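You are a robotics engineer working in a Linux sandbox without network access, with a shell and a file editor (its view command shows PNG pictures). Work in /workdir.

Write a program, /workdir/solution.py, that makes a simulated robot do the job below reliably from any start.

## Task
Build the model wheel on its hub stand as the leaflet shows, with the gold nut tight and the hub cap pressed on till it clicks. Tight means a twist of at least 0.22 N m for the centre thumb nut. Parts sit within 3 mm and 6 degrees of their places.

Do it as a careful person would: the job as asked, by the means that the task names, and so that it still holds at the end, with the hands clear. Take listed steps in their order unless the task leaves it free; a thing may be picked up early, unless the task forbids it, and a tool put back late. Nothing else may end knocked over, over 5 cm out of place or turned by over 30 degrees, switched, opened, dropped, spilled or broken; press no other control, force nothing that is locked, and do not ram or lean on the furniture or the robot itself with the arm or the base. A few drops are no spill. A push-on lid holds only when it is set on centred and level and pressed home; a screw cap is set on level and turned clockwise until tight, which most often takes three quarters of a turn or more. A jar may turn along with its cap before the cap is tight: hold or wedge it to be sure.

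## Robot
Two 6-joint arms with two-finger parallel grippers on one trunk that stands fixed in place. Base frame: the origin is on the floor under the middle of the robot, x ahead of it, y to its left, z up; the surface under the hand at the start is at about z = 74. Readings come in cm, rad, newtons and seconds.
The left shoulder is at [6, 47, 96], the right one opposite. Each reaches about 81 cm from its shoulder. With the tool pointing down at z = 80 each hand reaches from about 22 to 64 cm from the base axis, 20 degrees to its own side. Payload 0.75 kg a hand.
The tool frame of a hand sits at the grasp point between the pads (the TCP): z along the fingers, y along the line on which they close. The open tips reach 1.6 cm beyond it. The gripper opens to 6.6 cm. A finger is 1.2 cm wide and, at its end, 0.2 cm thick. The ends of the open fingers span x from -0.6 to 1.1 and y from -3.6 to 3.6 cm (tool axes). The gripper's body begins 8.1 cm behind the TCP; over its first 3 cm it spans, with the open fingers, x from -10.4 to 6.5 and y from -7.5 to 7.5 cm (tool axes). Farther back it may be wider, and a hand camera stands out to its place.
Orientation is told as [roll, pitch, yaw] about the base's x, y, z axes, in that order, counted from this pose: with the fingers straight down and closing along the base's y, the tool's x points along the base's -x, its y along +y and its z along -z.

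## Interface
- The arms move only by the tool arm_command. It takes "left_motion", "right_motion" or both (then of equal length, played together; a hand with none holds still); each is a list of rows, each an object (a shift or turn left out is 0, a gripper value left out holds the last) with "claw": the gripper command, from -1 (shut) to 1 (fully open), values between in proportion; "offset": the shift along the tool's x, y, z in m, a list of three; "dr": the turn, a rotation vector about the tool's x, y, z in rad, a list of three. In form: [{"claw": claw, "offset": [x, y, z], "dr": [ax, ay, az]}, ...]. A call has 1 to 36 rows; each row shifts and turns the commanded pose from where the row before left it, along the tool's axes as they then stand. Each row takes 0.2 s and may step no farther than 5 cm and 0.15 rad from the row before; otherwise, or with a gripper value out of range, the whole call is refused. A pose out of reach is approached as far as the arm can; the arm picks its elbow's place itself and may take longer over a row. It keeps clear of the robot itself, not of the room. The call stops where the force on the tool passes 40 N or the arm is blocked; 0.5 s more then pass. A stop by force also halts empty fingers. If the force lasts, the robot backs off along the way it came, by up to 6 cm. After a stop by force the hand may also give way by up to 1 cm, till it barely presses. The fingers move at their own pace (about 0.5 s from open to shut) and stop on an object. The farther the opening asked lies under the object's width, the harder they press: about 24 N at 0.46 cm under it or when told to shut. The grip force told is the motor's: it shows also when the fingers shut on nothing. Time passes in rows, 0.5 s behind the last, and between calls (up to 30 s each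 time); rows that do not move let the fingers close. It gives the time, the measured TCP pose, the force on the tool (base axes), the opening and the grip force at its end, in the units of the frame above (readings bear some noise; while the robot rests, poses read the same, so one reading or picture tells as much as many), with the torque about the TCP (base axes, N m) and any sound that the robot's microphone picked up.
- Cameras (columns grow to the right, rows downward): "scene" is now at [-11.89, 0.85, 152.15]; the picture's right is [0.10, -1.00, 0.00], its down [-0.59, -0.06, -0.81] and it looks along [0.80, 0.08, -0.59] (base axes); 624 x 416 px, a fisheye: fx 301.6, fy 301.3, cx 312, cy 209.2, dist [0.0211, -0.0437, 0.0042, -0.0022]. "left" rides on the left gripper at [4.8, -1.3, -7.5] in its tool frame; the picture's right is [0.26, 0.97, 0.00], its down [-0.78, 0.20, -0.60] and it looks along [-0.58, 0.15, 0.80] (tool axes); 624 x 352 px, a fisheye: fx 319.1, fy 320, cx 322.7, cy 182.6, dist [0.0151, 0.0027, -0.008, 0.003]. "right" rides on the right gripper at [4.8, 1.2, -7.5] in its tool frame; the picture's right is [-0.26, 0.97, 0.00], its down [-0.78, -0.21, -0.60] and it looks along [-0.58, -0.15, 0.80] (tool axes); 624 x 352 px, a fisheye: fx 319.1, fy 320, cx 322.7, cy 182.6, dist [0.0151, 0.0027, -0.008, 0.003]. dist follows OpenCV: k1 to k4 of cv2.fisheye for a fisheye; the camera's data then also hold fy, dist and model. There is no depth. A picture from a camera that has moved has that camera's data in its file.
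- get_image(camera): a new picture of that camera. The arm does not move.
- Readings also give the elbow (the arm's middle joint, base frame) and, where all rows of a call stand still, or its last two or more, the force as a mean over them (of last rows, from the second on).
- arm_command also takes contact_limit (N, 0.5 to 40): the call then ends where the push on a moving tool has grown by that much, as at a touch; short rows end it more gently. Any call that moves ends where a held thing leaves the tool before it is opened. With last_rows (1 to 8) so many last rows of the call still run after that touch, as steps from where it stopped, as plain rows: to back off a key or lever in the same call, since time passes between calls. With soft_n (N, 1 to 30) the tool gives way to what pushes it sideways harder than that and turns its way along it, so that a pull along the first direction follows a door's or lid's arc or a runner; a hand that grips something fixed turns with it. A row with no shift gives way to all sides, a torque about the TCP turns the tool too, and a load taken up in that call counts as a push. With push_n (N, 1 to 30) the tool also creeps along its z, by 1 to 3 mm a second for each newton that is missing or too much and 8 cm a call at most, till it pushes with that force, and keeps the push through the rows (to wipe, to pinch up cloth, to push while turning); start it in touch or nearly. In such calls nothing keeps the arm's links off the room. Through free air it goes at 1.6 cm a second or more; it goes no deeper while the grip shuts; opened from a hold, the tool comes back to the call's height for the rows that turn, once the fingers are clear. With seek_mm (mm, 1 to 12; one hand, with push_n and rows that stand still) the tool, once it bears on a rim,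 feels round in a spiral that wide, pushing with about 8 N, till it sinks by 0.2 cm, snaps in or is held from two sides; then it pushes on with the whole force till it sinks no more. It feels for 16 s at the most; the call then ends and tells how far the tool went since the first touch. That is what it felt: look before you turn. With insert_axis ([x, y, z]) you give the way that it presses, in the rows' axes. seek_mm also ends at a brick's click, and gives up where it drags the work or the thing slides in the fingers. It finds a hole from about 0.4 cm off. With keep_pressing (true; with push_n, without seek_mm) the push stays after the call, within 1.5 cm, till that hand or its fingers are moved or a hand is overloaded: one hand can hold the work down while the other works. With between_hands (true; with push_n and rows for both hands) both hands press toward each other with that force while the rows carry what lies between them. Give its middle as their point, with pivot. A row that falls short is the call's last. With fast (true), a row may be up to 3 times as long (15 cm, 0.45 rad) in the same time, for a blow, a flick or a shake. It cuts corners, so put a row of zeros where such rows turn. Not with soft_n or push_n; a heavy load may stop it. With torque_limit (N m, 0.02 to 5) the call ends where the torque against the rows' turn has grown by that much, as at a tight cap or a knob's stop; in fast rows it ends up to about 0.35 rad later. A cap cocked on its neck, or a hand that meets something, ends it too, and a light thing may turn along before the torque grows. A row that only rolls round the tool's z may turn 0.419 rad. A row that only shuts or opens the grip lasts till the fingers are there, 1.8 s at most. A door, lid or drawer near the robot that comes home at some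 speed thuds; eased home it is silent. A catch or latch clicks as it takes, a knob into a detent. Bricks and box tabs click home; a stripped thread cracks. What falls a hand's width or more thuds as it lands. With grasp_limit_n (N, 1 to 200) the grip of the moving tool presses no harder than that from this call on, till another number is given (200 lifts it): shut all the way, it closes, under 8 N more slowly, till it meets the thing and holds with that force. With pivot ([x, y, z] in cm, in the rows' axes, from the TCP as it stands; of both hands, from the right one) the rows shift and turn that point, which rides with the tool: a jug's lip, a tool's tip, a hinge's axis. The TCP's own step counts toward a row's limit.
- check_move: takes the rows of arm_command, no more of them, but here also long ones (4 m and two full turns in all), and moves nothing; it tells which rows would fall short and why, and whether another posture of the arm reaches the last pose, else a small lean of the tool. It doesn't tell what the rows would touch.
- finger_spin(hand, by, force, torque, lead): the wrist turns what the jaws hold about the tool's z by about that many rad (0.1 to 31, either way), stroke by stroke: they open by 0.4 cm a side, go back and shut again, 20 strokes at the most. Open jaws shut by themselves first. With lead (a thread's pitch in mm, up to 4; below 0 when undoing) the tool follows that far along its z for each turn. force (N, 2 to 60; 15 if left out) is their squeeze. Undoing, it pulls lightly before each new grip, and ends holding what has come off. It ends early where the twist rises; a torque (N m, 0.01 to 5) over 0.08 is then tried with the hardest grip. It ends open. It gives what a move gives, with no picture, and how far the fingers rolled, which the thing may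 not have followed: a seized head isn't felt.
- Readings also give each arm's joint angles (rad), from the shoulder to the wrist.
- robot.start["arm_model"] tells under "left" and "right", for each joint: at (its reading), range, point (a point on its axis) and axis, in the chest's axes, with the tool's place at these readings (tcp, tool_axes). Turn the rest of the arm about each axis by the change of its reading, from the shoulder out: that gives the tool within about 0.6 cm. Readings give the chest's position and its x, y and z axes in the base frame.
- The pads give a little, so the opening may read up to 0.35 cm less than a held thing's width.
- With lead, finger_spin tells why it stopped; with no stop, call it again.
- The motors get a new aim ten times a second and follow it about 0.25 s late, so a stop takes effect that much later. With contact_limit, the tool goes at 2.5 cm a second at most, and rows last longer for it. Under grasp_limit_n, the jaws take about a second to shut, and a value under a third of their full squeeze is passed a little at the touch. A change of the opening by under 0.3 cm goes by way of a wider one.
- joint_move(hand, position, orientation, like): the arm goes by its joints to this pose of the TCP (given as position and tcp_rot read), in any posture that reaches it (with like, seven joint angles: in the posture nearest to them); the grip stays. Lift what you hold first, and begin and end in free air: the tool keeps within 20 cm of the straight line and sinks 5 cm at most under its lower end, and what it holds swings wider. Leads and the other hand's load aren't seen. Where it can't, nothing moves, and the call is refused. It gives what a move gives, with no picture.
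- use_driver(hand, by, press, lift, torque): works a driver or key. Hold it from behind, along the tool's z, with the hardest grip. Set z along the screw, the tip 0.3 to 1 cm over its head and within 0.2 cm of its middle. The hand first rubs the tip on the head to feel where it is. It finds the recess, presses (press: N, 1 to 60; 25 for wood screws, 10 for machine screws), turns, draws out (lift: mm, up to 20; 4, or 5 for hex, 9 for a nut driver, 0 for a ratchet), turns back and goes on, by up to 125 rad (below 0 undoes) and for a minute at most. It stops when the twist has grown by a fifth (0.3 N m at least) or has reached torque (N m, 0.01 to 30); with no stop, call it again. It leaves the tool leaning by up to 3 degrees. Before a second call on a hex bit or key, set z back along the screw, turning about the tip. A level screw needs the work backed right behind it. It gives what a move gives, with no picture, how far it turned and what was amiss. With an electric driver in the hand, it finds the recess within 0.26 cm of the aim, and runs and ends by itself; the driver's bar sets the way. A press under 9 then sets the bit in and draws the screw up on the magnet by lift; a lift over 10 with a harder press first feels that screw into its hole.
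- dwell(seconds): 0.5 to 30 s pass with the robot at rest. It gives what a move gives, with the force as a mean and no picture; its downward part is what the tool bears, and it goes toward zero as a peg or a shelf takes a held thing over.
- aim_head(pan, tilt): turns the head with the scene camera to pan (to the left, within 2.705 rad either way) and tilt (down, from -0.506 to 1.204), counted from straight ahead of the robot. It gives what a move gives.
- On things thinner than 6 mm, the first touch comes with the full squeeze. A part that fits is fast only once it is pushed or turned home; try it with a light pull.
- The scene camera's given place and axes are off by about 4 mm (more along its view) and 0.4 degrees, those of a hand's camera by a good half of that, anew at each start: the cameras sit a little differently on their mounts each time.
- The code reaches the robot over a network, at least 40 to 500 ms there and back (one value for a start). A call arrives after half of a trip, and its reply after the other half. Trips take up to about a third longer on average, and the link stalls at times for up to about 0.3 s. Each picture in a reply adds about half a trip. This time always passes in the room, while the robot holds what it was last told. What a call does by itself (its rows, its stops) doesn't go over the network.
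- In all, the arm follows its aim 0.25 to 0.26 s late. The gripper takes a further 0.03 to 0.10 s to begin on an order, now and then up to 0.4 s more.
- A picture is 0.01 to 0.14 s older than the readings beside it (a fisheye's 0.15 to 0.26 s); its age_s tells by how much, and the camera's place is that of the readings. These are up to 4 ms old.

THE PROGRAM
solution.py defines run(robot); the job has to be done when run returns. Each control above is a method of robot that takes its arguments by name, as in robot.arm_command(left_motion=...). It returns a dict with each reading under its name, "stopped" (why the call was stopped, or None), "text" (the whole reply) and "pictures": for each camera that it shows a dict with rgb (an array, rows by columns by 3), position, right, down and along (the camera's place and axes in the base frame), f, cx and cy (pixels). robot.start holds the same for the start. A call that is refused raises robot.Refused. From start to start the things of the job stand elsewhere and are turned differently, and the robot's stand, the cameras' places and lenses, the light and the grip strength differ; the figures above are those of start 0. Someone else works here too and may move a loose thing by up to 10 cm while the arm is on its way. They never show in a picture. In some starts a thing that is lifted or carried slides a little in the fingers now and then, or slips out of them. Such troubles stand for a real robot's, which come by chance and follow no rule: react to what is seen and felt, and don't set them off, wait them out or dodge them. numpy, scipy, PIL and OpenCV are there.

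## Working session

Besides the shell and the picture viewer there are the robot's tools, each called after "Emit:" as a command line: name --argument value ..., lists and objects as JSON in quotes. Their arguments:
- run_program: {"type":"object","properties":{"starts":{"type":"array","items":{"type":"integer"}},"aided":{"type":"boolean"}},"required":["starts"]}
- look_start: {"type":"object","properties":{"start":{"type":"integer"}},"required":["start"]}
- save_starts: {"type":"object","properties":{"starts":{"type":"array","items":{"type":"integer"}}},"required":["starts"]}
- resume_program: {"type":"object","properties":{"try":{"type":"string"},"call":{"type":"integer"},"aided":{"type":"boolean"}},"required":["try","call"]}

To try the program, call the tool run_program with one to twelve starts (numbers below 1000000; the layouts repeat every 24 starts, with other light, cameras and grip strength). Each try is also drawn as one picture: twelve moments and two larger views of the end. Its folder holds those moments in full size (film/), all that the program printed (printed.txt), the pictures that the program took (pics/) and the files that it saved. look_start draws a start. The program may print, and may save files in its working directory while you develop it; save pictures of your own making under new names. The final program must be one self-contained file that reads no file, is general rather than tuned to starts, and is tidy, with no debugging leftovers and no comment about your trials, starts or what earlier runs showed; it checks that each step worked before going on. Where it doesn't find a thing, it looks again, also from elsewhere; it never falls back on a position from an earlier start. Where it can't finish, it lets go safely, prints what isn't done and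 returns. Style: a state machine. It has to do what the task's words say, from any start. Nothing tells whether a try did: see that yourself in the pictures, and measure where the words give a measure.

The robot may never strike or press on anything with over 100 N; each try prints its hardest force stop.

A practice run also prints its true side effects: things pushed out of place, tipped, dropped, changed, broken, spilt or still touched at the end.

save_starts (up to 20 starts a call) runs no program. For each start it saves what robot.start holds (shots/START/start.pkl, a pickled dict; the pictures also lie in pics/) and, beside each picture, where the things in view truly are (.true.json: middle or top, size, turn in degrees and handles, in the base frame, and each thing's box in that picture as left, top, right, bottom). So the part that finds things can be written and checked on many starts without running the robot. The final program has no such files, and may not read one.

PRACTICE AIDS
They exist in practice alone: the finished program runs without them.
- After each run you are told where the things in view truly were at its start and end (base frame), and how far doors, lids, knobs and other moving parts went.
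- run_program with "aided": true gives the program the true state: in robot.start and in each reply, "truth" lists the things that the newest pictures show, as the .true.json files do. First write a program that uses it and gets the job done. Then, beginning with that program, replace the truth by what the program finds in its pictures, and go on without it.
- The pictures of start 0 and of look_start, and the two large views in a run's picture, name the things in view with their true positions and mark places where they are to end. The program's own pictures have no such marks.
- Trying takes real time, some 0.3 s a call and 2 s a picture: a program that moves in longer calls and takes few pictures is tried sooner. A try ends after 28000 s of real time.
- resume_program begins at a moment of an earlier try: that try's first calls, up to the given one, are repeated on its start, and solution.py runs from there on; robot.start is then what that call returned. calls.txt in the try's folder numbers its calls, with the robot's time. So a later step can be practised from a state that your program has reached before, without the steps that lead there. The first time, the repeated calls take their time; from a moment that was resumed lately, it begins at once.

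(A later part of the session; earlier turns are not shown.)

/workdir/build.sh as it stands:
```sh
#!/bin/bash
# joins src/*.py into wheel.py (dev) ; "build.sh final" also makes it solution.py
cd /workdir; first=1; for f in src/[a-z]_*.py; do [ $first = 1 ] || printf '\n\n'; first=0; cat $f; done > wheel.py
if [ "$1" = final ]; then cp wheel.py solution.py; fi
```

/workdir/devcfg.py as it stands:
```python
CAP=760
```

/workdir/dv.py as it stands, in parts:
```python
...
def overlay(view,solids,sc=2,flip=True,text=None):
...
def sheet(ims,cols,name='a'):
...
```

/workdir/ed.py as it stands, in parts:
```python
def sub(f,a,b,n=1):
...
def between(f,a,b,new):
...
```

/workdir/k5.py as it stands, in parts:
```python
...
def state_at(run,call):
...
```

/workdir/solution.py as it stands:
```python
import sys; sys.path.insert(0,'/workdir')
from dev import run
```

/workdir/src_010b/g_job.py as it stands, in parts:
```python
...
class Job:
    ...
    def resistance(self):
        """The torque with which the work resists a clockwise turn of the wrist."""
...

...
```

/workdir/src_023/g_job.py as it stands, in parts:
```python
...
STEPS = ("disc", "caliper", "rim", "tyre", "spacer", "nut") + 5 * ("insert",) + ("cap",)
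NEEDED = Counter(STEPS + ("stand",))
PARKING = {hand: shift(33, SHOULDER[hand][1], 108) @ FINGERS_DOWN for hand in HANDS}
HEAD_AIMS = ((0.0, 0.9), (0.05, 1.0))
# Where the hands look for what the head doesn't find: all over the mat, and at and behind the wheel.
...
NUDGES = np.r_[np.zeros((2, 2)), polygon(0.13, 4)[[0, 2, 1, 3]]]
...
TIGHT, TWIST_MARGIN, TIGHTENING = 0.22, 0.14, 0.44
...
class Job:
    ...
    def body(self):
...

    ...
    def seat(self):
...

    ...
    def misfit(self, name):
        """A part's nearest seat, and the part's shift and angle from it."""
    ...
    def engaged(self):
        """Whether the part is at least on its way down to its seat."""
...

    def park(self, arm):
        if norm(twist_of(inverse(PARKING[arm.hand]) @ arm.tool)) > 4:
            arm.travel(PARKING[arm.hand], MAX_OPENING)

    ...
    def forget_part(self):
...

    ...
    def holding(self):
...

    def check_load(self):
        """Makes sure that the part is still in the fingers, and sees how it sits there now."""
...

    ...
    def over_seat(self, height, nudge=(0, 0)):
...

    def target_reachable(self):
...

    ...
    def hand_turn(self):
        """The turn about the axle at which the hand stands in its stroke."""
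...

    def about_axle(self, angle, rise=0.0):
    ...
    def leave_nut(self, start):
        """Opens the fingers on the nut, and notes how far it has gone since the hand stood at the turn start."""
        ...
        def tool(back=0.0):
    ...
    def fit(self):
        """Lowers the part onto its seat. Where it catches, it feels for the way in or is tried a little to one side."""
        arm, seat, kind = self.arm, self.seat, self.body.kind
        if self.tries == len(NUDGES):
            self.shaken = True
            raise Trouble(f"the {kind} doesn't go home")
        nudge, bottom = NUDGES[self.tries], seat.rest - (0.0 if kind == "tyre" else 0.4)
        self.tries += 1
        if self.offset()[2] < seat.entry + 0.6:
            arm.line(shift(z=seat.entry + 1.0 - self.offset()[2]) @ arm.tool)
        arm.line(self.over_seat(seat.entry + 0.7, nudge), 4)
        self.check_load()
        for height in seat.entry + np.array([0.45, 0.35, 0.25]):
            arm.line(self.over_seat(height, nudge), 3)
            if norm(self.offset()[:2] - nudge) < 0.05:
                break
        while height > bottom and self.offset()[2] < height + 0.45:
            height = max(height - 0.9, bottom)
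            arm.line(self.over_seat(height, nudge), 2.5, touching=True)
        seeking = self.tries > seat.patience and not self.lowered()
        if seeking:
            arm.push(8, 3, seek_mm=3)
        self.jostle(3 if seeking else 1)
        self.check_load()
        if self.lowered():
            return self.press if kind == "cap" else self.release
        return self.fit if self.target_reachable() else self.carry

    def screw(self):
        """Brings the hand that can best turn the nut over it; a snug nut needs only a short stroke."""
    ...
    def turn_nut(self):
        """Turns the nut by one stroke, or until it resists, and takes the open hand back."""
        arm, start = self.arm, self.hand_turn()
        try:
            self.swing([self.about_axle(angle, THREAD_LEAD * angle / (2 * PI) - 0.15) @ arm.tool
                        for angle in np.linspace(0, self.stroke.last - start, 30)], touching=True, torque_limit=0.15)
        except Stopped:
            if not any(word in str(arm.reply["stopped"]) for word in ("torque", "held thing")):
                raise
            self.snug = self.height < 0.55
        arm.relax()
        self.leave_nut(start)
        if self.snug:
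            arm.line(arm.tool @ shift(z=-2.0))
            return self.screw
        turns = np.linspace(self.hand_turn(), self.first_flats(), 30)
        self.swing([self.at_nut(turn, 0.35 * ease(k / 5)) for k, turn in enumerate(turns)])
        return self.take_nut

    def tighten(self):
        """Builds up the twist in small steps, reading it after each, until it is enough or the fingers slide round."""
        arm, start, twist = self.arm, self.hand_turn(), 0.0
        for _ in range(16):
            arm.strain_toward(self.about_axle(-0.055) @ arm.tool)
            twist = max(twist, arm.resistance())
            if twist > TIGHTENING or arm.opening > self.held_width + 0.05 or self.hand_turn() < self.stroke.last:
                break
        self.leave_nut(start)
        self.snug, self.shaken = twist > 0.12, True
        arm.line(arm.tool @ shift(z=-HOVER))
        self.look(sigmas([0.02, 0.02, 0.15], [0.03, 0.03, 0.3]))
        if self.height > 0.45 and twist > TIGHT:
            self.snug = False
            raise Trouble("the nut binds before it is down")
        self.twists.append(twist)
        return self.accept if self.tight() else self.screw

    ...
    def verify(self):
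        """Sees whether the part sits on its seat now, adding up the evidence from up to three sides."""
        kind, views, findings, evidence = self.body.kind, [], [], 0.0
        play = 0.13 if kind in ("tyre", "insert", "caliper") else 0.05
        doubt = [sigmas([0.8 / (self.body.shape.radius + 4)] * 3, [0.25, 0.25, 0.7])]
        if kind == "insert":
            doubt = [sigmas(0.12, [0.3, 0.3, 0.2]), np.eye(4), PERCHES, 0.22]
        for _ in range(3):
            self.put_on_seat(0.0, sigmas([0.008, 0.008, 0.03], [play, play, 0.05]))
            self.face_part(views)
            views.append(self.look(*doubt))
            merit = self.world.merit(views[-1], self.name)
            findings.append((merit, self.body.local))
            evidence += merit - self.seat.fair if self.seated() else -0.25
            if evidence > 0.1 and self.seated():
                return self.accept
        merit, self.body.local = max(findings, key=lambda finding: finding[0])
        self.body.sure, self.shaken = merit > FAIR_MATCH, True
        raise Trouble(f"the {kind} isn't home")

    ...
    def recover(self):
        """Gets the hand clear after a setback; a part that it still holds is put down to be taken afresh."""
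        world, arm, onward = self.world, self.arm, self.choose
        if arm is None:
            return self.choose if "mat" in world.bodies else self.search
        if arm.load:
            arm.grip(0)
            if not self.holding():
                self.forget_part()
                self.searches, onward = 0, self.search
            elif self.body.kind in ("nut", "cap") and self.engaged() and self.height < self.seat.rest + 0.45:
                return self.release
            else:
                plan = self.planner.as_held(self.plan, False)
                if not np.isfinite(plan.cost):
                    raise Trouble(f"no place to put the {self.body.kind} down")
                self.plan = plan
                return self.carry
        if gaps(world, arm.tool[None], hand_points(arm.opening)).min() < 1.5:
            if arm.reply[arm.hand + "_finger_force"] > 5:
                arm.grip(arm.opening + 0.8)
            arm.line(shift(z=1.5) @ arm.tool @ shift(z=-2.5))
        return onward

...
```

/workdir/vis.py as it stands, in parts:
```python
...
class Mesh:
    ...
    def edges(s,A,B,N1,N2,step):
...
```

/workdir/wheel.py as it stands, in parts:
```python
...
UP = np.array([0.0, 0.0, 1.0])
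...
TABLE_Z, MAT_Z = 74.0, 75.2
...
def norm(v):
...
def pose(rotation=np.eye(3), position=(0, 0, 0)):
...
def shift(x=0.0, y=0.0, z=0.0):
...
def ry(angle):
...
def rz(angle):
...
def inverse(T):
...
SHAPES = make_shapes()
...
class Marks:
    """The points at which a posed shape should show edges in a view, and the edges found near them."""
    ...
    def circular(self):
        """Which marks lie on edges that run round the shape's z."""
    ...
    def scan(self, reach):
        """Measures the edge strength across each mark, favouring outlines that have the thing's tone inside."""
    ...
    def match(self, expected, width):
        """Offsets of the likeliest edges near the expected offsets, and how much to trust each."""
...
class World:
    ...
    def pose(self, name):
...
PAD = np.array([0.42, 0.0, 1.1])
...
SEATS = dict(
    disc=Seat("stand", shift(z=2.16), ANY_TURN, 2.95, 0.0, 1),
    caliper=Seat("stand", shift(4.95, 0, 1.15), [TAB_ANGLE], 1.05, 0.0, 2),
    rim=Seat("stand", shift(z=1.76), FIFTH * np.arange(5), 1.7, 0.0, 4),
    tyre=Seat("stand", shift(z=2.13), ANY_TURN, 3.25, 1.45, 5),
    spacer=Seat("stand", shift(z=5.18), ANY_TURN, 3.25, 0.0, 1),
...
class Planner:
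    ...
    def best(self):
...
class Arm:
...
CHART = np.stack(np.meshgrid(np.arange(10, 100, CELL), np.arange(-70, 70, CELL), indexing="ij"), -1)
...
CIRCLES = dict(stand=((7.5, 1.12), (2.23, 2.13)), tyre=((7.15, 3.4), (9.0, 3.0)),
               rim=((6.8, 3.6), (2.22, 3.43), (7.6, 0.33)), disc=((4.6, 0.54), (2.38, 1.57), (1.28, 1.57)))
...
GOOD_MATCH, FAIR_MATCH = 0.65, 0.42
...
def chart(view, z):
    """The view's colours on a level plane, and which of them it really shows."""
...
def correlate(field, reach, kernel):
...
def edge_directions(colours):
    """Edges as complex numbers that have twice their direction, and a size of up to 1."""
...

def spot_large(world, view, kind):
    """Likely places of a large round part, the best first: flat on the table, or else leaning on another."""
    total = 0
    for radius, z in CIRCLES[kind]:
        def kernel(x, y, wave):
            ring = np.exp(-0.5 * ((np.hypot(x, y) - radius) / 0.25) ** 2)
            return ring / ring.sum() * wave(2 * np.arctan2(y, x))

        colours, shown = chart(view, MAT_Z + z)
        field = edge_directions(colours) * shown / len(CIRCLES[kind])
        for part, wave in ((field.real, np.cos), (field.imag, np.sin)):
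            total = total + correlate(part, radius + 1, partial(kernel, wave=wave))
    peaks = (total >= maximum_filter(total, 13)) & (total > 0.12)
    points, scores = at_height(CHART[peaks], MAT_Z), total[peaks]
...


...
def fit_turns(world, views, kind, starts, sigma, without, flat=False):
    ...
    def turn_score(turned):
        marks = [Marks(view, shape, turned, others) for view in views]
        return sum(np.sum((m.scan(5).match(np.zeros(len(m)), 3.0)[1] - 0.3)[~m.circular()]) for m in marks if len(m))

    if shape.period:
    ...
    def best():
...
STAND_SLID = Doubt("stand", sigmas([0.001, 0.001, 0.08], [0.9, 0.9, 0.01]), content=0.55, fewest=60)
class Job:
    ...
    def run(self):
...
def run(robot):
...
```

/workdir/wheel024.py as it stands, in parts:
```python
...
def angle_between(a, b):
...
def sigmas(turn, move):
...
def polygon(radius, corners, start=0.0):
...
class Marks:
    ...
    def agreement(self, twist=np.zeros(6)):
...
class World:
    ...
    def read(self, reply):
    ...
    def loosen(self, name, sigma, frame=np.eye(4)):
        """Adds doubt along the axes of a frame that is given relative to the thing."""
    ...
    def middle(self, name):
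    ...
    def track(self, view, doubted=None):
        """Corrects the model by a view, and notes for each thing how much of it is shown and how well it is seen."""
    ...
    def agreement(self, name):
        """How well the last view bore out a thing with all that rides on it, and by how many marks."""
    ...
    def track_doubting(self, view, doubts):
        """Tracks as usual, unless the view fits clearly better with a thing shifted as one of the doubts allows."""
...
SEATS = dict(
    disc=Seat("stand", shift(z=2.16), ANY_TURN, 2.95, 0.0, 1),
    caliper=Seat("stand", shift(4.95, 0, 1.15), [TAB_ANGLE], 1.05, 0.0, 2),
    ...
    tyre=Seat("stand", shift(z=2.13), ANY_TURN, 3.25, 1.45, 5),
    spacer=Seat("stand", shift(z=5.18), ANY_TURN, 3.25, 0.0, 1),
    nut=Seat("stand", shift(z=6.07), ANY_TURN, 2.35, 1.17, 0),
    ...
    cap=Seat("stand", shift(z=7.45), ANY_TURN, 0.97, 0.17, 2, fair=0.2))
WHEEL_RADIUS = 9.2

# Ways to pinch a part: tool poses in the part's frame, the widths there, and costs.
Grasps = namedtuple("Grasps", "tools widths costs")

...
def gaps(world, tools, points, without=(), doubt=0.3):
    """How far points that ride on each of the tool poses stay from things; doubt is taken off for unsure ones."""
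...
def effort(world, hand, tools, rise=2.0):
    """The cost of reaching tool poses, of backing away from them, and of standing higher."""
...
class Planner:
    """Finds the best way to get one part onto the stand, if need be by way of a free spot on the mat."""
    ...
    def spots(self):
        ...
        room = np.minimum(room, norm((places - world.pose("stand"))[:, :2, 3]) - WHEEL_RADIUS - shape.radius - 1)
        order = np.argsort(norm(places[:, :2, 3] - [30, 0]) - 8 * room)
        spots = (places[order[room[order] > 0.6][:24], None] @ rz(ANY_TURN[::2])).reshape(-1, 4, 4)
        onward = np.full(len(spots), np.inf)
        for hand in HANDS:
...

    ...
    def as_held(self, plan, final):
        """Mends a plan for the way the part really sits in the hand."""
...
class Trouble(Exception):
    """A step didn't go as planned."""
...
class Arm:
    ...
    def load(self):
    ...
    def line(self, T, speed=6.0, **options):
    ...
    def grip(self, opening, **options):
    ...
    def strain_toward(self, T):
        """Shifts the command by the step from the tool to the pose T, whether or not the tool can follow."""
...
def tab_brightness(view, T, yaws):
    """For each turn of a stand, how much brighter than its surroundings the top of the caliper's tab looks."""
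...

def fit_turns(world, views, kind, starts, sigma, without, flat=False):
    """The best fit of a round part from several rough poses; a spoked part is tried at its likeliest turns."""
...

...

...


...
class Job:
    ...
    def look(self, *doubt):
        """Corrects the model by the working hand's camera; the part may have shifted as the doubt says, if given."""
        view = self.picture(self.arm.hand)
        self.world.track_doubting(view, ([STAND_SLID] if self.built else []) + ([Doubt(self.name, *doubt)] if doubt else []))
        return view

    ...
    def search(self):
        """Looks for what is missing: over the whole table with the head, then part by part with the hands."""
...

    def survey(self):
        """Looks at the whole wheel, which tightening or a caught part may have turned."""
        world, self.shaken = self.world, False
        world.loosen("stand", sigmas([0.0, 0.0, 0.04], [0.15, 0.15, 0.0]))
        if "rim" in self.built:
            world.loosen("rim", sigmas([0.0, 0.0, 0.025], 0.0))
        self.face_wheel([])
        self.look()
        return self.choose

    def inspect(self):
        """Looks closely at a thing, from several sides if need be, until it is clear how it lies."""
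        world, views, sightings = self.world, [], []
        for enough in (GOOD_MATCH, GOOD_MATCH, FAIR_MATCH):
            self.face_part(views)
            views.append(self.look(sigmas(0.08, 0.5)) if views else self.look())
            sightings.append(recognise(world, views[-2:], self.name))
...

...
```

```bash
cd /workdir && cat ed.py && grep -n "AXLE_TOP" src/a_base.py && python - <<'E'
from ed import *
between(F,'def spot_large(world, view, kind):','    peaks = (total >= maximum_filter','''def roundness(view, kind, floor):
    """For each place of the chart, how well the view bears out the circles of a large part that lies on this level."""
    total = 0
    for radius, z in CIRCLES[kind]:
        def kernel(x, y, wave):
            ring = np.exp(-0.5 * ((np.hypot(x, y) - radius) / 0.25) ** 2)
            return ring / ring.sum() * wave(2 * np.arctan2(y, x))

        colours, shown = chart(view, floor + z)
        field = edge_directions(colours) * shown / len(CIRCLES[kind])
        for part, wave in ((field.real, np.cos), (field.imag, np.sin)):
            total = total + correlate(part, radius + 1, partial(kernel, wave=wave))
    return total


def turn_evidence(view, shape, T, others):
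    """How much speaks for a pose in those edges that don't run round the shape's z."""
    marks = Marks(view, shape, T, others)
    return np.sum((marks.scan(5).match(np.zeros(len(marks)), 3.0)[1] - 0.3)[~marks.circular()]) if len(marks) else 0.0


def wheel_shift(world, view, kind):
    """The step, in the stand's frame, to the place nearby at which the circles of one of the wheel's parts are seen best."""
    place = world.pose(kind)[:3, 3]
    scores = roundness(view, kind, place[2]) * (norm(CHART - place[:2]) < 11)
    return shift(*(CHART.reshape(-1, 2)[scores.argmax()] - place[:2]) @ world.pose("stand")[:2, :2])


def wheel_turn(world, view, names):
    """The turn about the axle by which the named parts of the wheel fit the view best."""
    stand = world.pose("stand")

    def evidence(turn):
        solids = [(world.bodies[name].shape, stand @ rz(turn) @ inverse(stand) @ world.pose(name)) for name in names]
        return sum(turn_evidence(view, shape, T, solids[:k] + solids[k + 1:] + world.solids(["mat", *names]))
                   for k, (shape, T) in enumerate(solids) if shape.period > 1)

    return max(np.radians(np.arange(-34, 35, 2)), key=lambda turn: evidence(turn) - 3 * (turn != 0) - 10 * abs(turn))


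def spot_large(world, view, kind):
    """Likely places of a large round part, the best first: flat on the table, or else leaning on another."""
    total = roundness(view, kind, MAT_Z)
''')
sub(F,'''        marks = [Marks(view, shape, turned, others) for view in views]
        return sum(np.sum((m.scan(5).match(np.zeros(len(m)), 3.0)[1] - 0.3)[~m.circular()]) for m in marks if len(m))
''','''        return sum(turn_evidence(view, shape, turned, others) for view in views)
''')
E
./build.sh; sed -n '/^def spot_large/,/^def tone_field/p' src/f_find.py | head -8; python -c "
from wheel import *
print({k:(s.period,s.radius) for k,s in SHAPES.items()})"; grep -c " survey " runs/0*/dev.txt | grep -v ":0" | tail -50 | tr '\n' ' '
```

```text
def sub(f,a,b,n=1):
    s=open(f).read(); assert s.count(a)==n,(f,a,s.count(a)); open(f,'w').write(s.replace(a,b))
def between(f,a,b,new):
    s=open(f).read(); i=s.index(a); j=s.index(b,i); open(f,'w').write(s[:i]+new+s[j:])
A,B,C,D,E,F,G=['src/'+n+'.py' for n in('a_base','b_vision','c_world','d_plan','e_arm','f_find','g_job')]
265:AXLE_TOP = 8.4
276:    stand.lathe([(1.22, 2.13), (1.22, 3.6)], 20, skip=[1]).lathe([(0.55, 5.05), (0.55, AXLE_TOP - 0.03)], 16, skip=[0])
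def spot_large(world, view, kind):
    """Likely places of a large round part, the best first: flat on the table, or else leaning on another."""
    total = roundness(view, kind, MAT_Z)
    peaks = (total >= maximum_filter(total, 13)) & (total > 0.12)
    points, scores = at_height(CHART[peaks], MAT_Z), total[peaks]
    free, supports = on_table(world, points), [name for name, body in world.bodies.items() if body.kind in CIRCLES]
    for name in supports:
        free &= norm((points - world.pose(name)[:3, 3])[:, :2]) > 0.7 * world.bodies[name].shape.radius
{'mat': (6.283185307179586, np.float64(43.83617227815403)), 'stand': (6.283185307179586, np.float64(8.594209853151131)), 'disc': (0, np.float64(4.67396245171054)), 'caliper': (6.283185307179586, np.float64(2.2311712170965277)), 'rim': (1.2566370614359172, np.float64(7.816240080754941)), 'tyre': (0, np.float64(9.279479619030369)), 'spacer': (0, np.float64(1.8781333818448571)), 'nut': (0.5235987755982988, np.float64(1.871049170919888)), 'insert': (6.283185307179586, np.float64(3.6032908569806015)), 'cap': (0, np.float64(1.4809837946446274))}
runs/014_start48/dev.txt:1 runs/014_start49/dev.txt:1 runs/014_start50/dev.txt:1 runs/014_start51/dev.txt:1 runs/014_start52/dev.txt:1 runs/014_start53/dev.txt:1 runs/014_start54/dev.txt:1 runs/014_start55/dev.txt:1 runs/014_start56/dev.txt:1 runs/014_start57/dev.txt:1 runs/014_start58/dev.txt:1 runs/014_start59/dev.txt:1 runs/015_start60/dev.txt:2 runs/015_start61/dev.txt:1 runs/015_start62/dev.txt:2 runs/015_start63/dev.txt:1 runs/015_start64/dev.txt:1 runs/015_start65/dev.txt:1 runs/015_start67/dev.txt:1 runs/015_start68/dev.txt:1 runs/015_start69/dev.txt:1 runs/015_start71/dev.txt:2 runs/015_start78/dev.txt:1 runs/015_start83/dev.txt:1 runs/019_start204/dev.txt:1 runs/019_start205/dev.txt:1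 runs/019_start206/dev.txt:1 runs/019_start207/dev.txt:1 runs/019_start209/dev.txt:1 runs/019_start210/dev.txt:1 runs/019_start213/dev.txt:1 runs/019_start214/dev.txt:2 runs/019_start215/dev.txt:1 runs/024_start99/dev.txt:1 
```

```bash
cd /workdir && python - <<'E'
from ed import *
between(G,'    def survey(self):','    def inspect(self):','''    def survey(self):
        """Finds the wheel anew, which tightening or a caught part may have dragged along or turned."""
        world, self.shaken = self.world, False
        self.face_wheel([])
        view, stand = self.picture(self.arm.hand), world.bodies["stand"]
        dragged = wheel_shift(world, view, "rim" if "rim" in self.built else "stand")
        world.loosen("stand", sigmas([0.0, 0.0, 0.04], [0.15, 0.15, 0.0]))
        world.track_doubting(view, [STAND_SLID._replace(jumps=[dragged], content=0.7)])
        stand = world.bodies["stand"]
        stand.local = stand.local @ rz(wheel_turn(world, view, ["stand"] + self.built))
        for name in ["stand"] + ["rim"] * ("rim" in self.built):
            world.loosen(name, sigmas([0.0, 0.0, 0.025], 0.0))
        self.look()
        return self.choose

''')
sub(G,'''        view, stand = self.picture(self.arm.hand), world.bodies["stand"]
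''','''        view = self.picture(self.arm.hand)
''')
E
./build.sh; cat > s2.py <<'E'
from k5 import *
import glob,re
from multiprocessing import Pool
class J(Job):
    def __init__(s,d,L,i): s.__dict__.update(d); s.L,s.i=L,i; s.arm=type('A',(),dict(hand=L[i][1]['camera']))
    def face_wheel(s,e): pass
    def picture(s,c): return s.world.view(c,s.L[s.i][2]['pictures'][c])
def job(run):
    L=load(run); out=[]; rnd=np.random.RandomState(int(run.split('start')[1]))
    lines=[l.split() for l in open(f'runs/{run}/dev.txt')]
    for p in lines:
        if len(p)>3 and (p[2]=='survey' or p[2]=='accept' and p[3] in('disc','rim','tyre') or p[2]=='inspect' and p[3]=='stand'):
            i=int(p[0])
            try: _,d,w=state_at(run,i)
            except IndexError: continue
            for trial in range(2):
                _,d,w=state_at(run,i); w.read(L[i-1][2]); T0=w.pose('stand'); R0=w.pose('rim') if 'rim' in d['built'] else T0
                dy=trial*rnd.uniform(-28,28); dx=trial*rnd.uniform(0,4)*polygon(1,36)[rnd.randint(36)]
                w.bodies['stand'].local=w.bodies['stand'].local@shift(*dx)@rz(np.radians(dy))
                j=J(d,L,i); t=time.process_time(); j.survey(); t=time.process_time()-t
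                E=inverse(R0)@w.pose('rim' if 'rim' in d['built'] else 'stand'); ey=np.degrees(np.arctan2(E[1,0],E[0,0]))
                out.append((run,i,len(d['built']),trial,dy,norm(dx),ey,norm(E[:2,3]),w.agreement('stand')[0],t))
    return out
if __name__=='__main__':
    runs=[f.split('/')[1] for f in sorted(glob.glob('runs/*/states.pkl')) if f[5:8] in sys.argv[1].split(',')]
    R=[r for o in Pool(2).map(job,runs) for r in o]
    for r in R:
        if abs(r[6])>2.5 or r[7]>0.25: print('%s %d built %d trial %d dy %.0f dx %.1f -> %.1f deg %.2f cm agree %.2f cpu %.1f'%r)
    print(len(R),np.mean([r[-1] for r in R]),Counter(r[2] for r in R))
E
time python s2.py 015,024
```

```text
015_start60 34 built 1 trial 1 dy -21 dx 2.8 -> 2.5 deg 0.03 cm agree 0.79 cpu 0.8
015_start64 34 built 1 trial 1 dy 12 dx 2.2 -> 4.9 deg 0.02 cm agree 0.71 cpu 0.8
015_start65 36 built 1 trial 1 dy -2 dx 3.1 -> -10.1 deg 0.01 cm agree 0.78 cpu 0.8
015_start68 8 built 0 trial 1 dy -20 dx 2.1 -> 3.6 deg 0.01 cm agree 0.80 cpu 0.7
015_start68 59 built 1 trial 1 dy 11 dx 3.7 -> -10.5 deg 0.02 cm agree 0.78 cpu 0.9
015_start78 370 built 6 trial 1 dy 21 dx 3.6 -> 37.1 deg 3.62 cm agree 0.11 cpu 1.7
144 1.0136967347222225 Counter({0: 28, 1: 28, 3: 28, 4: 28, 6: 26, 11: 2, 10: 2, 9: 2})
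real	1m23.611s
user	2m25.079s
sys	0m3.031s
```

```bash
cd /workdir && grep -n "TAB_RADIUS" src/a_base.py | head -3; cat > s3.py <<'E'
from s2 import *
ims=[]
for run,i in (('015_start65',36),('015_start68',59),('015_start64',34),('015_start78',370)):
    L=load(run); _,d,w=state_at(run,i); w.read(L[i-1][2]); c=L[i][1]['camera']; v=w.view(c,L[i][2]['pictures'][c]); w.track(v)
    ims.append(overlay(v,w.solids(['mat']),1.5,text=run))
    stand=w.pose('stand'); names=['stand']+d['built']
    def evidence(turn):
        solids = [(w.bodies[name].shape, stand @ rz(turn) @ inverse(stand) @ w.pose(name)) for name in names]
        return sum(turn_evidence(v, shape, T, solids[:k] + solids[k + 1:]) for k, (shape, T) in enumerate(solids) if shape.period > 1)
    print(run,np.array([evidence(t) for t in np.radians(np.arange(-20,21,2))]).round().astype(int))
    if i>300:
        k='rim'; r=roundness(v,k,w.pose(k)[2,3]); p=w.pose(k)[:2,3]; near=norm(CHART-p)<0.6; print(r[near].max(), r[~near].max(), CHART.reshape(-1,2)[(r*~near).argmax()]-p)
sheet(ims,2)
E
python s3.py
```

```text
264:TAB_ANGLE, TAB_RADIUS = -0.3 * PI, 5.5
278:    tab = rectangle(TAB_RADIUS - 0.25, TAB_RADIUS + 0.25, -0.78, 0.78)
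015_start65 [77 80 72 81 79 79 70 76 76 79 83 78 83 82 77 75 79 78 68 74 72]
015_start68 [70 76 76 72 76 80 74 69 70 75 82 79 79 79 81 74 73 80 79 73 70]
015_start64 [49 49 53 48 55 55 52 54 58 63 66 60 63 62 60 61 60 56 53 50 52]
015_start78 [113 117 128 122 127 128 124 121 120 182 223 164 109 100 123 121 119 113 115 112 112]
0.30308044 0.3549104 [ 1.81 -1.41]
```

View /workdir/v/a.png

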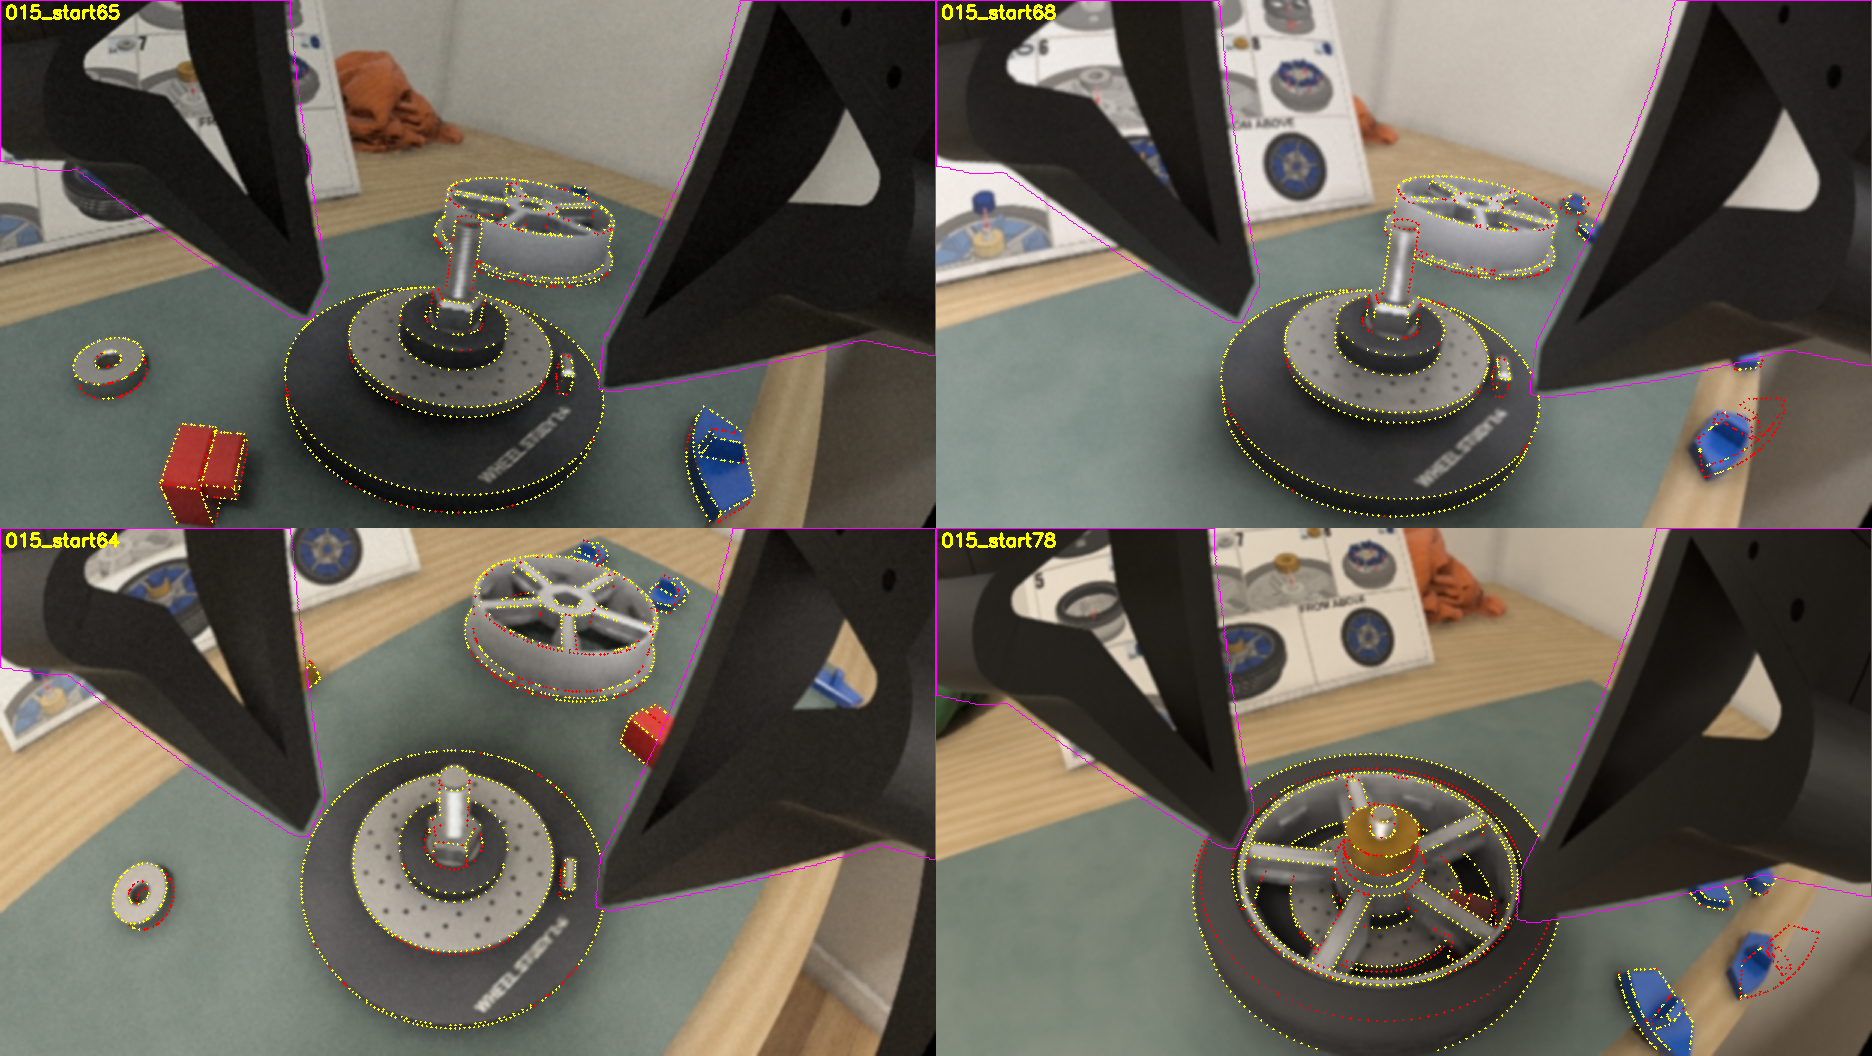

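```bash
cd /workdir && python - <<'E'
from ed import *
between(F,'def wheel_shift(','def spot_large(','')
sub(F,'def fit_turns(world, views','''def wheel_shift(world, view, kind):
    """The step, in the stand's frame, to the place nearby at which the circles of one of the wheel's parts are seen best."""
    place = world.pose(kind)[:3, 3]
    scores = roundness(view, kind, place[2]) * (norm(CHART - place[:2]) < 11)
    return shift(*(CHART.reshape(-1, 2)[scores.argmax()] - place[:2]) @ world.pose("stand")[:2, :2])


def wheel_turn(world, view, built):
    """The turn about the axle by which the wheel fits the view best: by its tab while that is bare, else by its edges."""
    stand, turns, names = world.pose("stand"), np.radians(np.arange(-34, 35, 2)), ["stand", *built]

    def evidence(turn):
        solids = [(world.bodies[name].shape, stand @ rz(turn) @ inverse(stand) @ world.pose(name)) for name in names]
        return sum(turn_evidence(view, shape, T, solids[:k] + solids[k + 1:] + world.solids(["mat", *names]))
                   for k, (shape, T) in enumerate(solids) if shape.period > 1)

    scores = 30 * tab_brightness(view, stand, turns) if set(built) <= {"disc"} else [evidence(turn) for turn in turns]
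    return turns[np.argmax(scores - 3.0 * (turns != 0) - 10 * abs(turns))]


def fit_turns(world, views''')
between(G,'        dragged = wheel_shift','        for name in ["stand"] + ["rim"]','''        steps = [wheel_shift(world, view, name) for name in ["stand", *self.built] if name in CIRCLES]
        world.loosen("stand", sigmas([0.0, 0.0, 0.04], [0.15, 0.15, 0.0]))
        world.track_doubting(view, [STAND_SLID._replace(jumps=steps, content=0.7)])
        world.bodies["stand"].local = world.bodies["stand"].local @ rz(wheel_turn(world, view, self.built))
''')
E
./build.sh; sed -i "s/p\[3\] in('disc','rim','tyre')/p[3] in('disc','caliper','rim','tyre')/" s2.py; time python s2.py 015,024,019
```

```text
019_start210 27 built 0 trial 1 dy -18 dx 3.8 -> -51.1 deg 0.02 cm agree 0.70 cpu 0.7
312 1.1713894122500004 Counter({0: 54, 2: 52, 3: 52, 4: 52, 1: 50, 6: 44, 11: 4, 10: 2, 9: 2})
real	3m11.080s
user	5m54.453s
sys	0m14.979s
```

```bash
cd /workdir && python - <<'E'
import glob,re
import numpy as np
R=[]
for f in sorted(glob.glob('runs/0*/dev.txt')):
    if int(f[5:8])<14: continue
    L=open(f).read().split('\n')
    for k,l in enumerate(L):
        m=re.search(r'look (\w+) .* wheel (\S+)/(\d+)',l)
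        if m: R.append((float(m[2]),int(m[3]),m[1],f[5:-8],l.split()[0]))
print(len(R))
for r in sorted(r for r in R if r[1]>60)[:14]: print(r)
for k in set(r[2] for r in R): print(k,np.percentile([r[1] for r in R if r[2]==k],[5,50,95]),np.percentile([r[0] for r in R if r[2]==k and r[1]>60],[1,5,50]).round(2))
E
cat > s4.py <<'E'
from k5 import *
sts=pickle.load(open('runs/024_start99/states.pkl','rb'))
for call in (336,359):
  for dz in (0,0.2,0.4,0.6):
    for sw in (0,10,-10,20):
        _,d,w=state_at('024_start99',call); n=d['name']; b=w.bodies[n]; P=Planner(w,n,SEATS['insert'].turns)
        pad=inverse(b.local)@shift(*PAD); b.local=b.local@shift(z=dz)@pad@ry(np.radians(sw))@inverse(pad)
        r=[]
        for lee in (0,0.25,0.5):
            P.leeway=lee; r.append(P.as_held(d['plan'],False).cost)
        print(call,dz,sw,np.array(r),'pitch %.0f'%np.degrees(angle_between(d['plan'].grasp[:3,2],-UP)))
E
python s4.py
```

```text
3105
(0.16, 324, 'caliper', '018_start198', '102')
(0.29, 323, 'insert', '015_start60', '464')
(0.31, 335, 'insert', '014_start50', '377')
(0.33, 302, 'insert', '015_start71', '472')
(0.33, 411, 'insert', '014_start51', '441')
(0.34, 350, 'insert', '019_start205', '442')
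(0.35, 375, 'insert', '015_start60', '456')
(0.36, 284, 'insert', '014_start48', '410')
(0.37, 338, 'insert', '019_start209', '410')
(0.38, 311, 'insert', '024_start99', '345')
(0.38, 342, 'insert', '014_start51', '354')
(0.38, 401, 'insert', '015_start61', '448')
(0.38, 450, 'tyre', '014_start51', '152')
(0.38, 573, 'insert', '019_start210', '402')
nut [ 629.   899.  1076.2] [0.49 0.51 0.57]
insert [ 312.2  497.  1388.8] [0.38 0.42 0.57]
disc [ 15.95 133.   543.  ] [0.52 0.55 0.68]
spacer [ 515.    621.   1202.35] [0.47 0.51 0.64]
rim [ 72.7  145.   956.65] [0.44 0.5  0.66]
tyre [ 306.85  423.5  1155.  ] [0.46 0.57 0.66]
caliper [139.45 349.   603.55] [0.51 0.55 0.64]
cap [ 919.  1102.  1661.2] [0.52 0.56 0.66]
336 0 0 [inf inf inf] pitch 0
336 0 10 [inf inf inf] pitch 0
336 0 -10 [inf inf inf] pitch 0
336 0 20 [0.19 0.19 0.19] pitch 0
336 0.2 0 [inf inf inf] pitch 0
336 0.2 10 [inf inf inf] pitch 0
336 0.2 -10 [inf inf inf] pitch 0
336 0.2 20 [0.19 0.19 0.19] pitch 0
336 0.4 0 [inf inf inf] pitch 0
336 0.4 10 [inf inf inf] pitch 0
336 0.4 -10 [inf inf inf] pitch 0
336 0.4 20 [0.2 0.2 0.2] pitch 0
336 0.6 0 [inf inf inf] pitch 0
336 0.6 10 [inf inf inf] pitch 0
336 0.6 -10 [inf inf inf] pitch 0
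336 0.6 20 [0.23 0.23 0.23] pitch 0
359 0 0 [0.06 0.06 0.06] pitch 8
359 0 10 [0.06 0.06 0.06] pitch 8
359 0 -10 [0.26 0.26 0.26] pitch 8
359 0 20 [0.12 0.12 0.12] pitch 8
359 0.2 0 [0.06 0.06 0.06] pitch 8
359 0.2 10 [0.06 0.06 0.06] pitch 8
359 0.2 -10 [0.26 0.26 0.26] pitch 8
359 0.2 20 [0.12 0.12 0.12] pitch 8
359 0.4 0 [0.06 0.06 0.06] pitch 8
359 0.4 10 [0.06 0.06 0.06] pitch 8
359 0.4 -10 [0.26 0.26 0.26] pitch 8
359 0.4 20 [0.12 0.12 0.12] pitch 8
359 0.6 0 [0.06 0.06 0.06] pitch 8
359 0.6 10 [0.06 0.06 0.06] pitch 8
359 0.6 -10 [0.26 0.26 0.26] pitch 8
359 0.6 20 [0.13 0.13 0.13] pitch 8
```

```bash
cd /workdir && cat > s5.py <<'E'
from k5 import *
_,d,w=state_at('024_start99',336); n=d['name']; P=Planner(w,n,SEATS['insert'].turns); plan=d['plan']; g=inverse(w.bodies[n].local)
spots,on=P.spots(); print(plan.hand, np.unique(spots[:,:2,3].round(1),axis=0).tolist()); print(np.isfinite(on).sum(), np.isfinite(effort(w,plan.hand,spots@g)).sum(), np.degrees(angle_between(g[:3,2],-UP)))
E
python s5.py; sed -n '/^def strain/,/^$/p' src/a_base.py
```

```text
right [[36.7, 10.4], [36.7, 12.9], [36.7, 15.3], [36.7, 17.8], [36.8, 20.3], [39.6, 10.3], [39.6, 12.8], [39.7, 15.3], [39.7, 17.8], [39.7, 20.3], [42.5, 5.4], [42.6, 7.8], [42.6, 10.3], [42.6, 12.8], [42.6, 15.3], [42.6, 17.8], [45.5, 7.8], [45.5, 10.3], [45.5, 12.8], [45.6, 15.3], [48.5, 7.8], [48.5, 10.3], [48.5, 12.8], [51.4, 7.8]]
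240 0 0.3359515771979528
def strain(q):
    """How awkward postures are; infinite near the joints' ends and near singular postures."""
    room = np.stack([q[..., 2] - 0.36, 2.6 - q[..., 2], q[..., 4] - 0.3, 2.1 - q[..., 4], 4 * (1.4 - q[..., 1]),
                     2.85 - abs(q[..., 5]), 1.7 - abs(q[..., 3]), 1.5 - abs(q[..., 0])], -1)
    cost = (np.maximum(0.3 - room, 0) ** 2).sum(-1) * 12 + 0.03 * q[..., 5] ** 2 + 0.1 * q[..., 3] ** 2
    return np.where(room.min(-1) < 0, np.inf, cost)
```

```bash
cd /workdir && python - <<'E'
from ed import *
sub(D,'''        order = np.argsort(norm(places[:, :2, 3] - [30, 0]) - 8 * room)
        spots = (places[order[room[order] > 0.6][:24], None] @ rz(ANY_TURN[::2])).reshape(-1, 4, 4)
''','''        places, room = places[room > 0.6], room[room > 0.6]
        chosen = [np.argsort(norm(places[:, :2, 3] - near) - 8 * room)[:count] for near, count in HANDY_PLACES]
        spots = (places[np.unique(np.concatenate(chosen)), None] @ rz(ANY_TURN[::2])).reshape(-1, 4, 4)
''')
sub(D,'''WHEEL_RADIUS = 9.2
''','''WHEEL_RADIUS = 9.2
# Where parts are best put down, between the hands or before either, and how many spots are tried round each place.
HANDY_PLACES = (((30, 0), 24), ((34, 27), 5), ((34, -27), 5))
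''')
sub(D,'disc=Seat("stand", shift(z=2.16), ANY_TURN, 2.95, 0.0, 1)','disc=Seat("stand", shift(z=2.16), ANY_TURN, 2.95, 0.0, 3)')
sub(D,'spacer=Seat("stand", shift(z=5.18), ANY_TURN, 3.25, 0.0, 1)','spacer=Seat("stand", shift(z=5.18), ANY_TURN, 3.25, 0.0, 2)')
sub(G,'''    def park(self, arm):''','''    def threaded(self):
        """Whether the part is a ring that is on the axle, so that it can't fall off but can jam there."""
        _, offset, _ = self.misfit(self.name)
        return self.body.kind in RINGS and norm(offset[:2]) < 1.0 and self.seat.place[2, 3] + offset[2] < AXLE_TOP - 0.6

    def park(self, arm):''')
sub(G,'''NEEDED = Counter(STEPS + ("stand",))
''','''NEEDED = Counter(STEPS + ("stand",))
RINGS = ("disc", "rim", "spacer", "nut")
''')
sub(G,'''        if self.tries == len(NUDGES):
            self.shaken = True
            raise''','''        if self.tries == len(NUDGES):
            raise''')
sub(G,'''        arm.line(self.over_seat(seat.entry + 0.7, nudge), 4)
        self.check_load()
''','''        arm.line(self.over_seat(seat.entry + 0.7, nudge), 4)
        self.check_load()
        agreement, count = self.world.agreement("stand")
        if agreement < 0.22 and count > 100:
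            raise Trouble("the wheel isn't where it was")
''')
sub(G,'''        return self.fit if self.target_reachable() else self.carry

    def screw''','''        if self.threaded() and (self.misfit(self.name)[2] > 0.3 or not self.target_reachable()):
            return self.release
        return self.fit if self.target_reachable() else self.carry

    def screw''')
sub(G,'''        """Lowers the part onto its seat. Where it catches, it feels for the way in or is tried a little to one side."""
''','''        """Lowers the part onto its seat. Where it catches, it is tried a little to one side, or the hand feels for the way in.

        A ring that has swung in the fingers while on the axle is let go, so that it rights itself and doesn't jam.
        """
''')
sub(G,'''        for _ in range(16):
            arm.strain_toward(self.about_axle(-0.055) @ arm.tool)
            twist = max(twist, arm.resistance())
            if twist > TIGHTENING or arm.opening > self.held_width + 0.05 or self.hand_turn() < self.stroke.last:
                break
''','''        while (len(readings) < 13 and twist < TIGHTENING and np.sum(np.greater(readings, TIGHT + TWIST_MARGIN)) < 3
               and arm.opening < self.held_width + 0.05 and self.hand_turn() > self.stroke.last):
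            arm.strain_toward(self.about_axle(-0.055) @ arm.tool)
            readings.append(arm.resistance())
            twist = max(readings)
''')
sub(G,'arm, start, twist = self.arm, self.hand_turn(), 0.0','arm, start, readings, twist = self.arm, self.hand_turn(), [], 0.0')
sub(G,'''        self.body.sure, self.shaken = merit > FAIR_MATCH, True
''','''        self.body.sure = merit > FAIR_MATCH
''')
between(G,'''        if arm.load:
            arm.grip(0)
            if not self.holding():''','''        if gaps(world, arm.tool[None], hand_points''','''        if "stand" in world.bodies and world.bodies["stand"].sure:
            self.shaken |= norm(arm.tool[:3, 3] - world.middle("stand")) < 2 * WHEEL_RADIUS
        if arm.load:
            arm.grip(0)
            if not self.holding():
                self.forget_part()
                self.searches, onward = 0, self.search
            elif self.threaded() or self.body.kind == "cap" and self.engaged() and self.height < self.seat.rest + 0.45:
                return self.release
            else:
                plan = self.planner.as_held(self.plan, False)
                if np.isfinite(plan.cost):
                    self.plan = plan
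                    return self.carry
                if self.engaged():
                    return self.release
                raise Trouble(f"no place to put the {self.body.kind} down")
''')
E
grep -n "shaken" src/g_job.py; sed -n '/    def recover/,/    def finish/p' src/g_job.py
```

```text
38:        self.snug = self.shaken = self.quitting = False
302:        if self.shaken:
322:        world, self.shaken = self.world, False
558:        self.snug, self.shaken = twist > 0.12, True
657:            self.shaken |= norm(arm.tool[:3, 3] - world.middle("stand")) < 2 * WHEEL_RADIUS
    def recover(self):
        """Gets the hand clear after a setback; a part that it still holds is put down to be taken afresh."""
        world, arm, onward = self.world, self.arm, self.choose
        if arm is None:
            return self.choose if "mat" in world.bodies else self.search
        if "stand" in world.bodies and world.bodies["stand"].sure:
            self.shaken |= norm(arm.tool[:3, 3] - world.middle("stand")) < 2 * WHEEL_RADIUS
        if arm.load:
            arm.grip(0)
            if not self.holding():
                self.forget_part()
                self.searches, onward = 0, self.search
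            elif self.threaded() or self.body.kind == "cap" and self.engaged() and self.height < self.seat.rest + 0.45:
                return self.release
            else:
                plan = self.planner.as_held(self.plan, False)
                if np.isfinite(plan.cost):
                    self.plan = plan
                    return self.carry
                if self.engaged():
                    return self.release
                raise Trouble(f"no place to put the {self.body.kind} down")
        if gaps(world, arm.tool[None], hand_points(arm.opening)).min() < 1.5:
            if arm.reply[arm.hand + "_finger_force"] > 5:
                arm.grip(arm.opening + 0.8)
            arm.line(shift(z=1.5) @ arm.tool @ shift(z=-2.5))
        return onward

    def finish(self):
```

```bash
cd /workdir && python - <<'E'
from ed import *
sub(G,'''        agreement, count = self.world.agreement("stand")
        if agreement < 0.22 and count > 100:
            raise Trouble("the wheel isn't where it was")
''','')
sub(G,'''        self.body.sure = merit > FAIR_MATCH
''','''        self.body.sure, self.shaken = merit > FAIR_MATCH, True
''')
between(G,'''        arm, start, readings, twist = self.arm''','''        self.leave_nut(start)
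        self.snug, self.shaken''','''        arm, start, readings = self.arm, self.hand_turn(), []
        for _ in range(13):
            arm.strain_toward(self.about_axle(-0.055) @ arm.tool)
            readings.append(arm.resistance())
            enough = max(readings) > TIGHTENING or np.sum(np.greater(readings, TIGHT + TWIST_MARGIN)) >= 3
            if enough or arm.opening > self.held_width + 0.05 or self.hand_turn() < self.stroke.last:
                break
        twist = max(readings)
''')
E
./build.sh; sed -n '/    def choose/,/    def inspect/p' src/g_job.py; python s4.py | head -4; echo "" > devcfg.py; (time python dry.py 3 9) 2>&1 | tail -22
```

```text
    def choose(self):
        """Decides which part to deal with next."""
        bodies = self.world.bodies
        if self.quitting:
            return self.finish
        if "stand" not in bodies:
            return self.search
        if not bodies["stand"].sure:
            self.name = "stand"
            return self.inspect
        if self.shaken:
            return self.survey
        if not self.remaining():
            return self.review if self.reviews < 2 else self.finish
        kind = self.remaining()[0]
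        if kind == "rim" and len(self.loose()) < len(self.remaining()) and self.searches < SEARCH_ROUND:
            return self.search
        for self.name in self.loose() if kind in ("rim", "tyre") else ():
            near = norm((self.world.pose(self.name) - self.world.pose("stand"))[:2, 3]) < 21
            if near and self.body.kind not in CIRCLES and (self.name, kind) not in self.cleared:
                return self.make_way if self.body.sure else self.inspect
        names = [name for name in self.loose() if bodies[name].kind == kind]
        names = names or [name for name in self.loose() if not bodies[name].sure and {kind, bodies[name].kind} == set(SMALL[BLUE])]
        if not names:
            return self.search
        self.name = min(names, key=lambda name: (bodies[name].parent == "mat", self.failures[name] // 2, not bodies[name].sure))
        return self.prepare if self.body.sure else self.inspect

    def survey(self):
        """Finds the wheel anew, which tightening or a caught part may have dragged along or turned."""
        world, self.shaken = self.world, False
        self.face_wheel([])
        view = self.picture(self.arm.hand)
        steps = [wheel_shift(world, view, name) for name in ["stand", *self.built] if name in CIRCLES]
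        world.loosen("stand", sigmas([0.0, 0.0, 0.04], [0.15, 0.15, 0.0]))
        world.track_doubting(view, [STAND_SLID._replace(jumps=steps, content=0.7)])
        world.bodies["stand"].local = world.bodies["stand"].local @ rz(wheel_turn(world, view, self.built))
        for name in ["stand"] + ["rim"] * ("rim" in self.built):
            world.loosen(name, sigmas([0.0, 0.0, 0.025], 0.0))
        self.look()
        return self.choose

    def inspect(self):
336 0 0 [0. 0. 0.] pitch 0
336 0 10 [0.07 0.07 0.07] pitch 0
336 0 -10 [0. 0. 0.] pitch 0
336 0 20 [0.14 0.14 0.14] pitch 0
ance
    t=time.process_time(); nxt=super().advance(state); s.extras(); n=state.__name__; x=''
                               ~~~~~~~~~~~~~~~^^^^^^^
  File "/workdir/wheel.py", line 1805, in advance
    return state()
  File "/workdir/wheel.py", line 2082, in survey
    view = self.picture(self.arm.hand)
  File "/workdir/dev.py", line 28, in picture
    v=super().picture(c); s.truth=s.robot.log[-1][2].get('truth') or []; s.pend=(len(s.robot.log)-1,c,v); return v
  File "/workdir/wheel.py", line 1883, in picture
    return self.world.view(camera, self.robot.get_image(camera=camera)["pictures"][camera])
                                   ~~~~~~~~~~~~~~~~~~~~^^^^^^^^^^^^^^^
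  File "/workdir/devlog.py", line 8, in call
    r=getattr(s.rb,name)(**kw); s.log.append((name,kw,r)); s.t=r.get('time_s',s.t); return r
      ~~~~~~~^^^^^^^^^^^
AttributeError: 'R' object has no attribute 'get_image'



real	0m28.880s
user	0m28.634s
sys	0m0.212s
```

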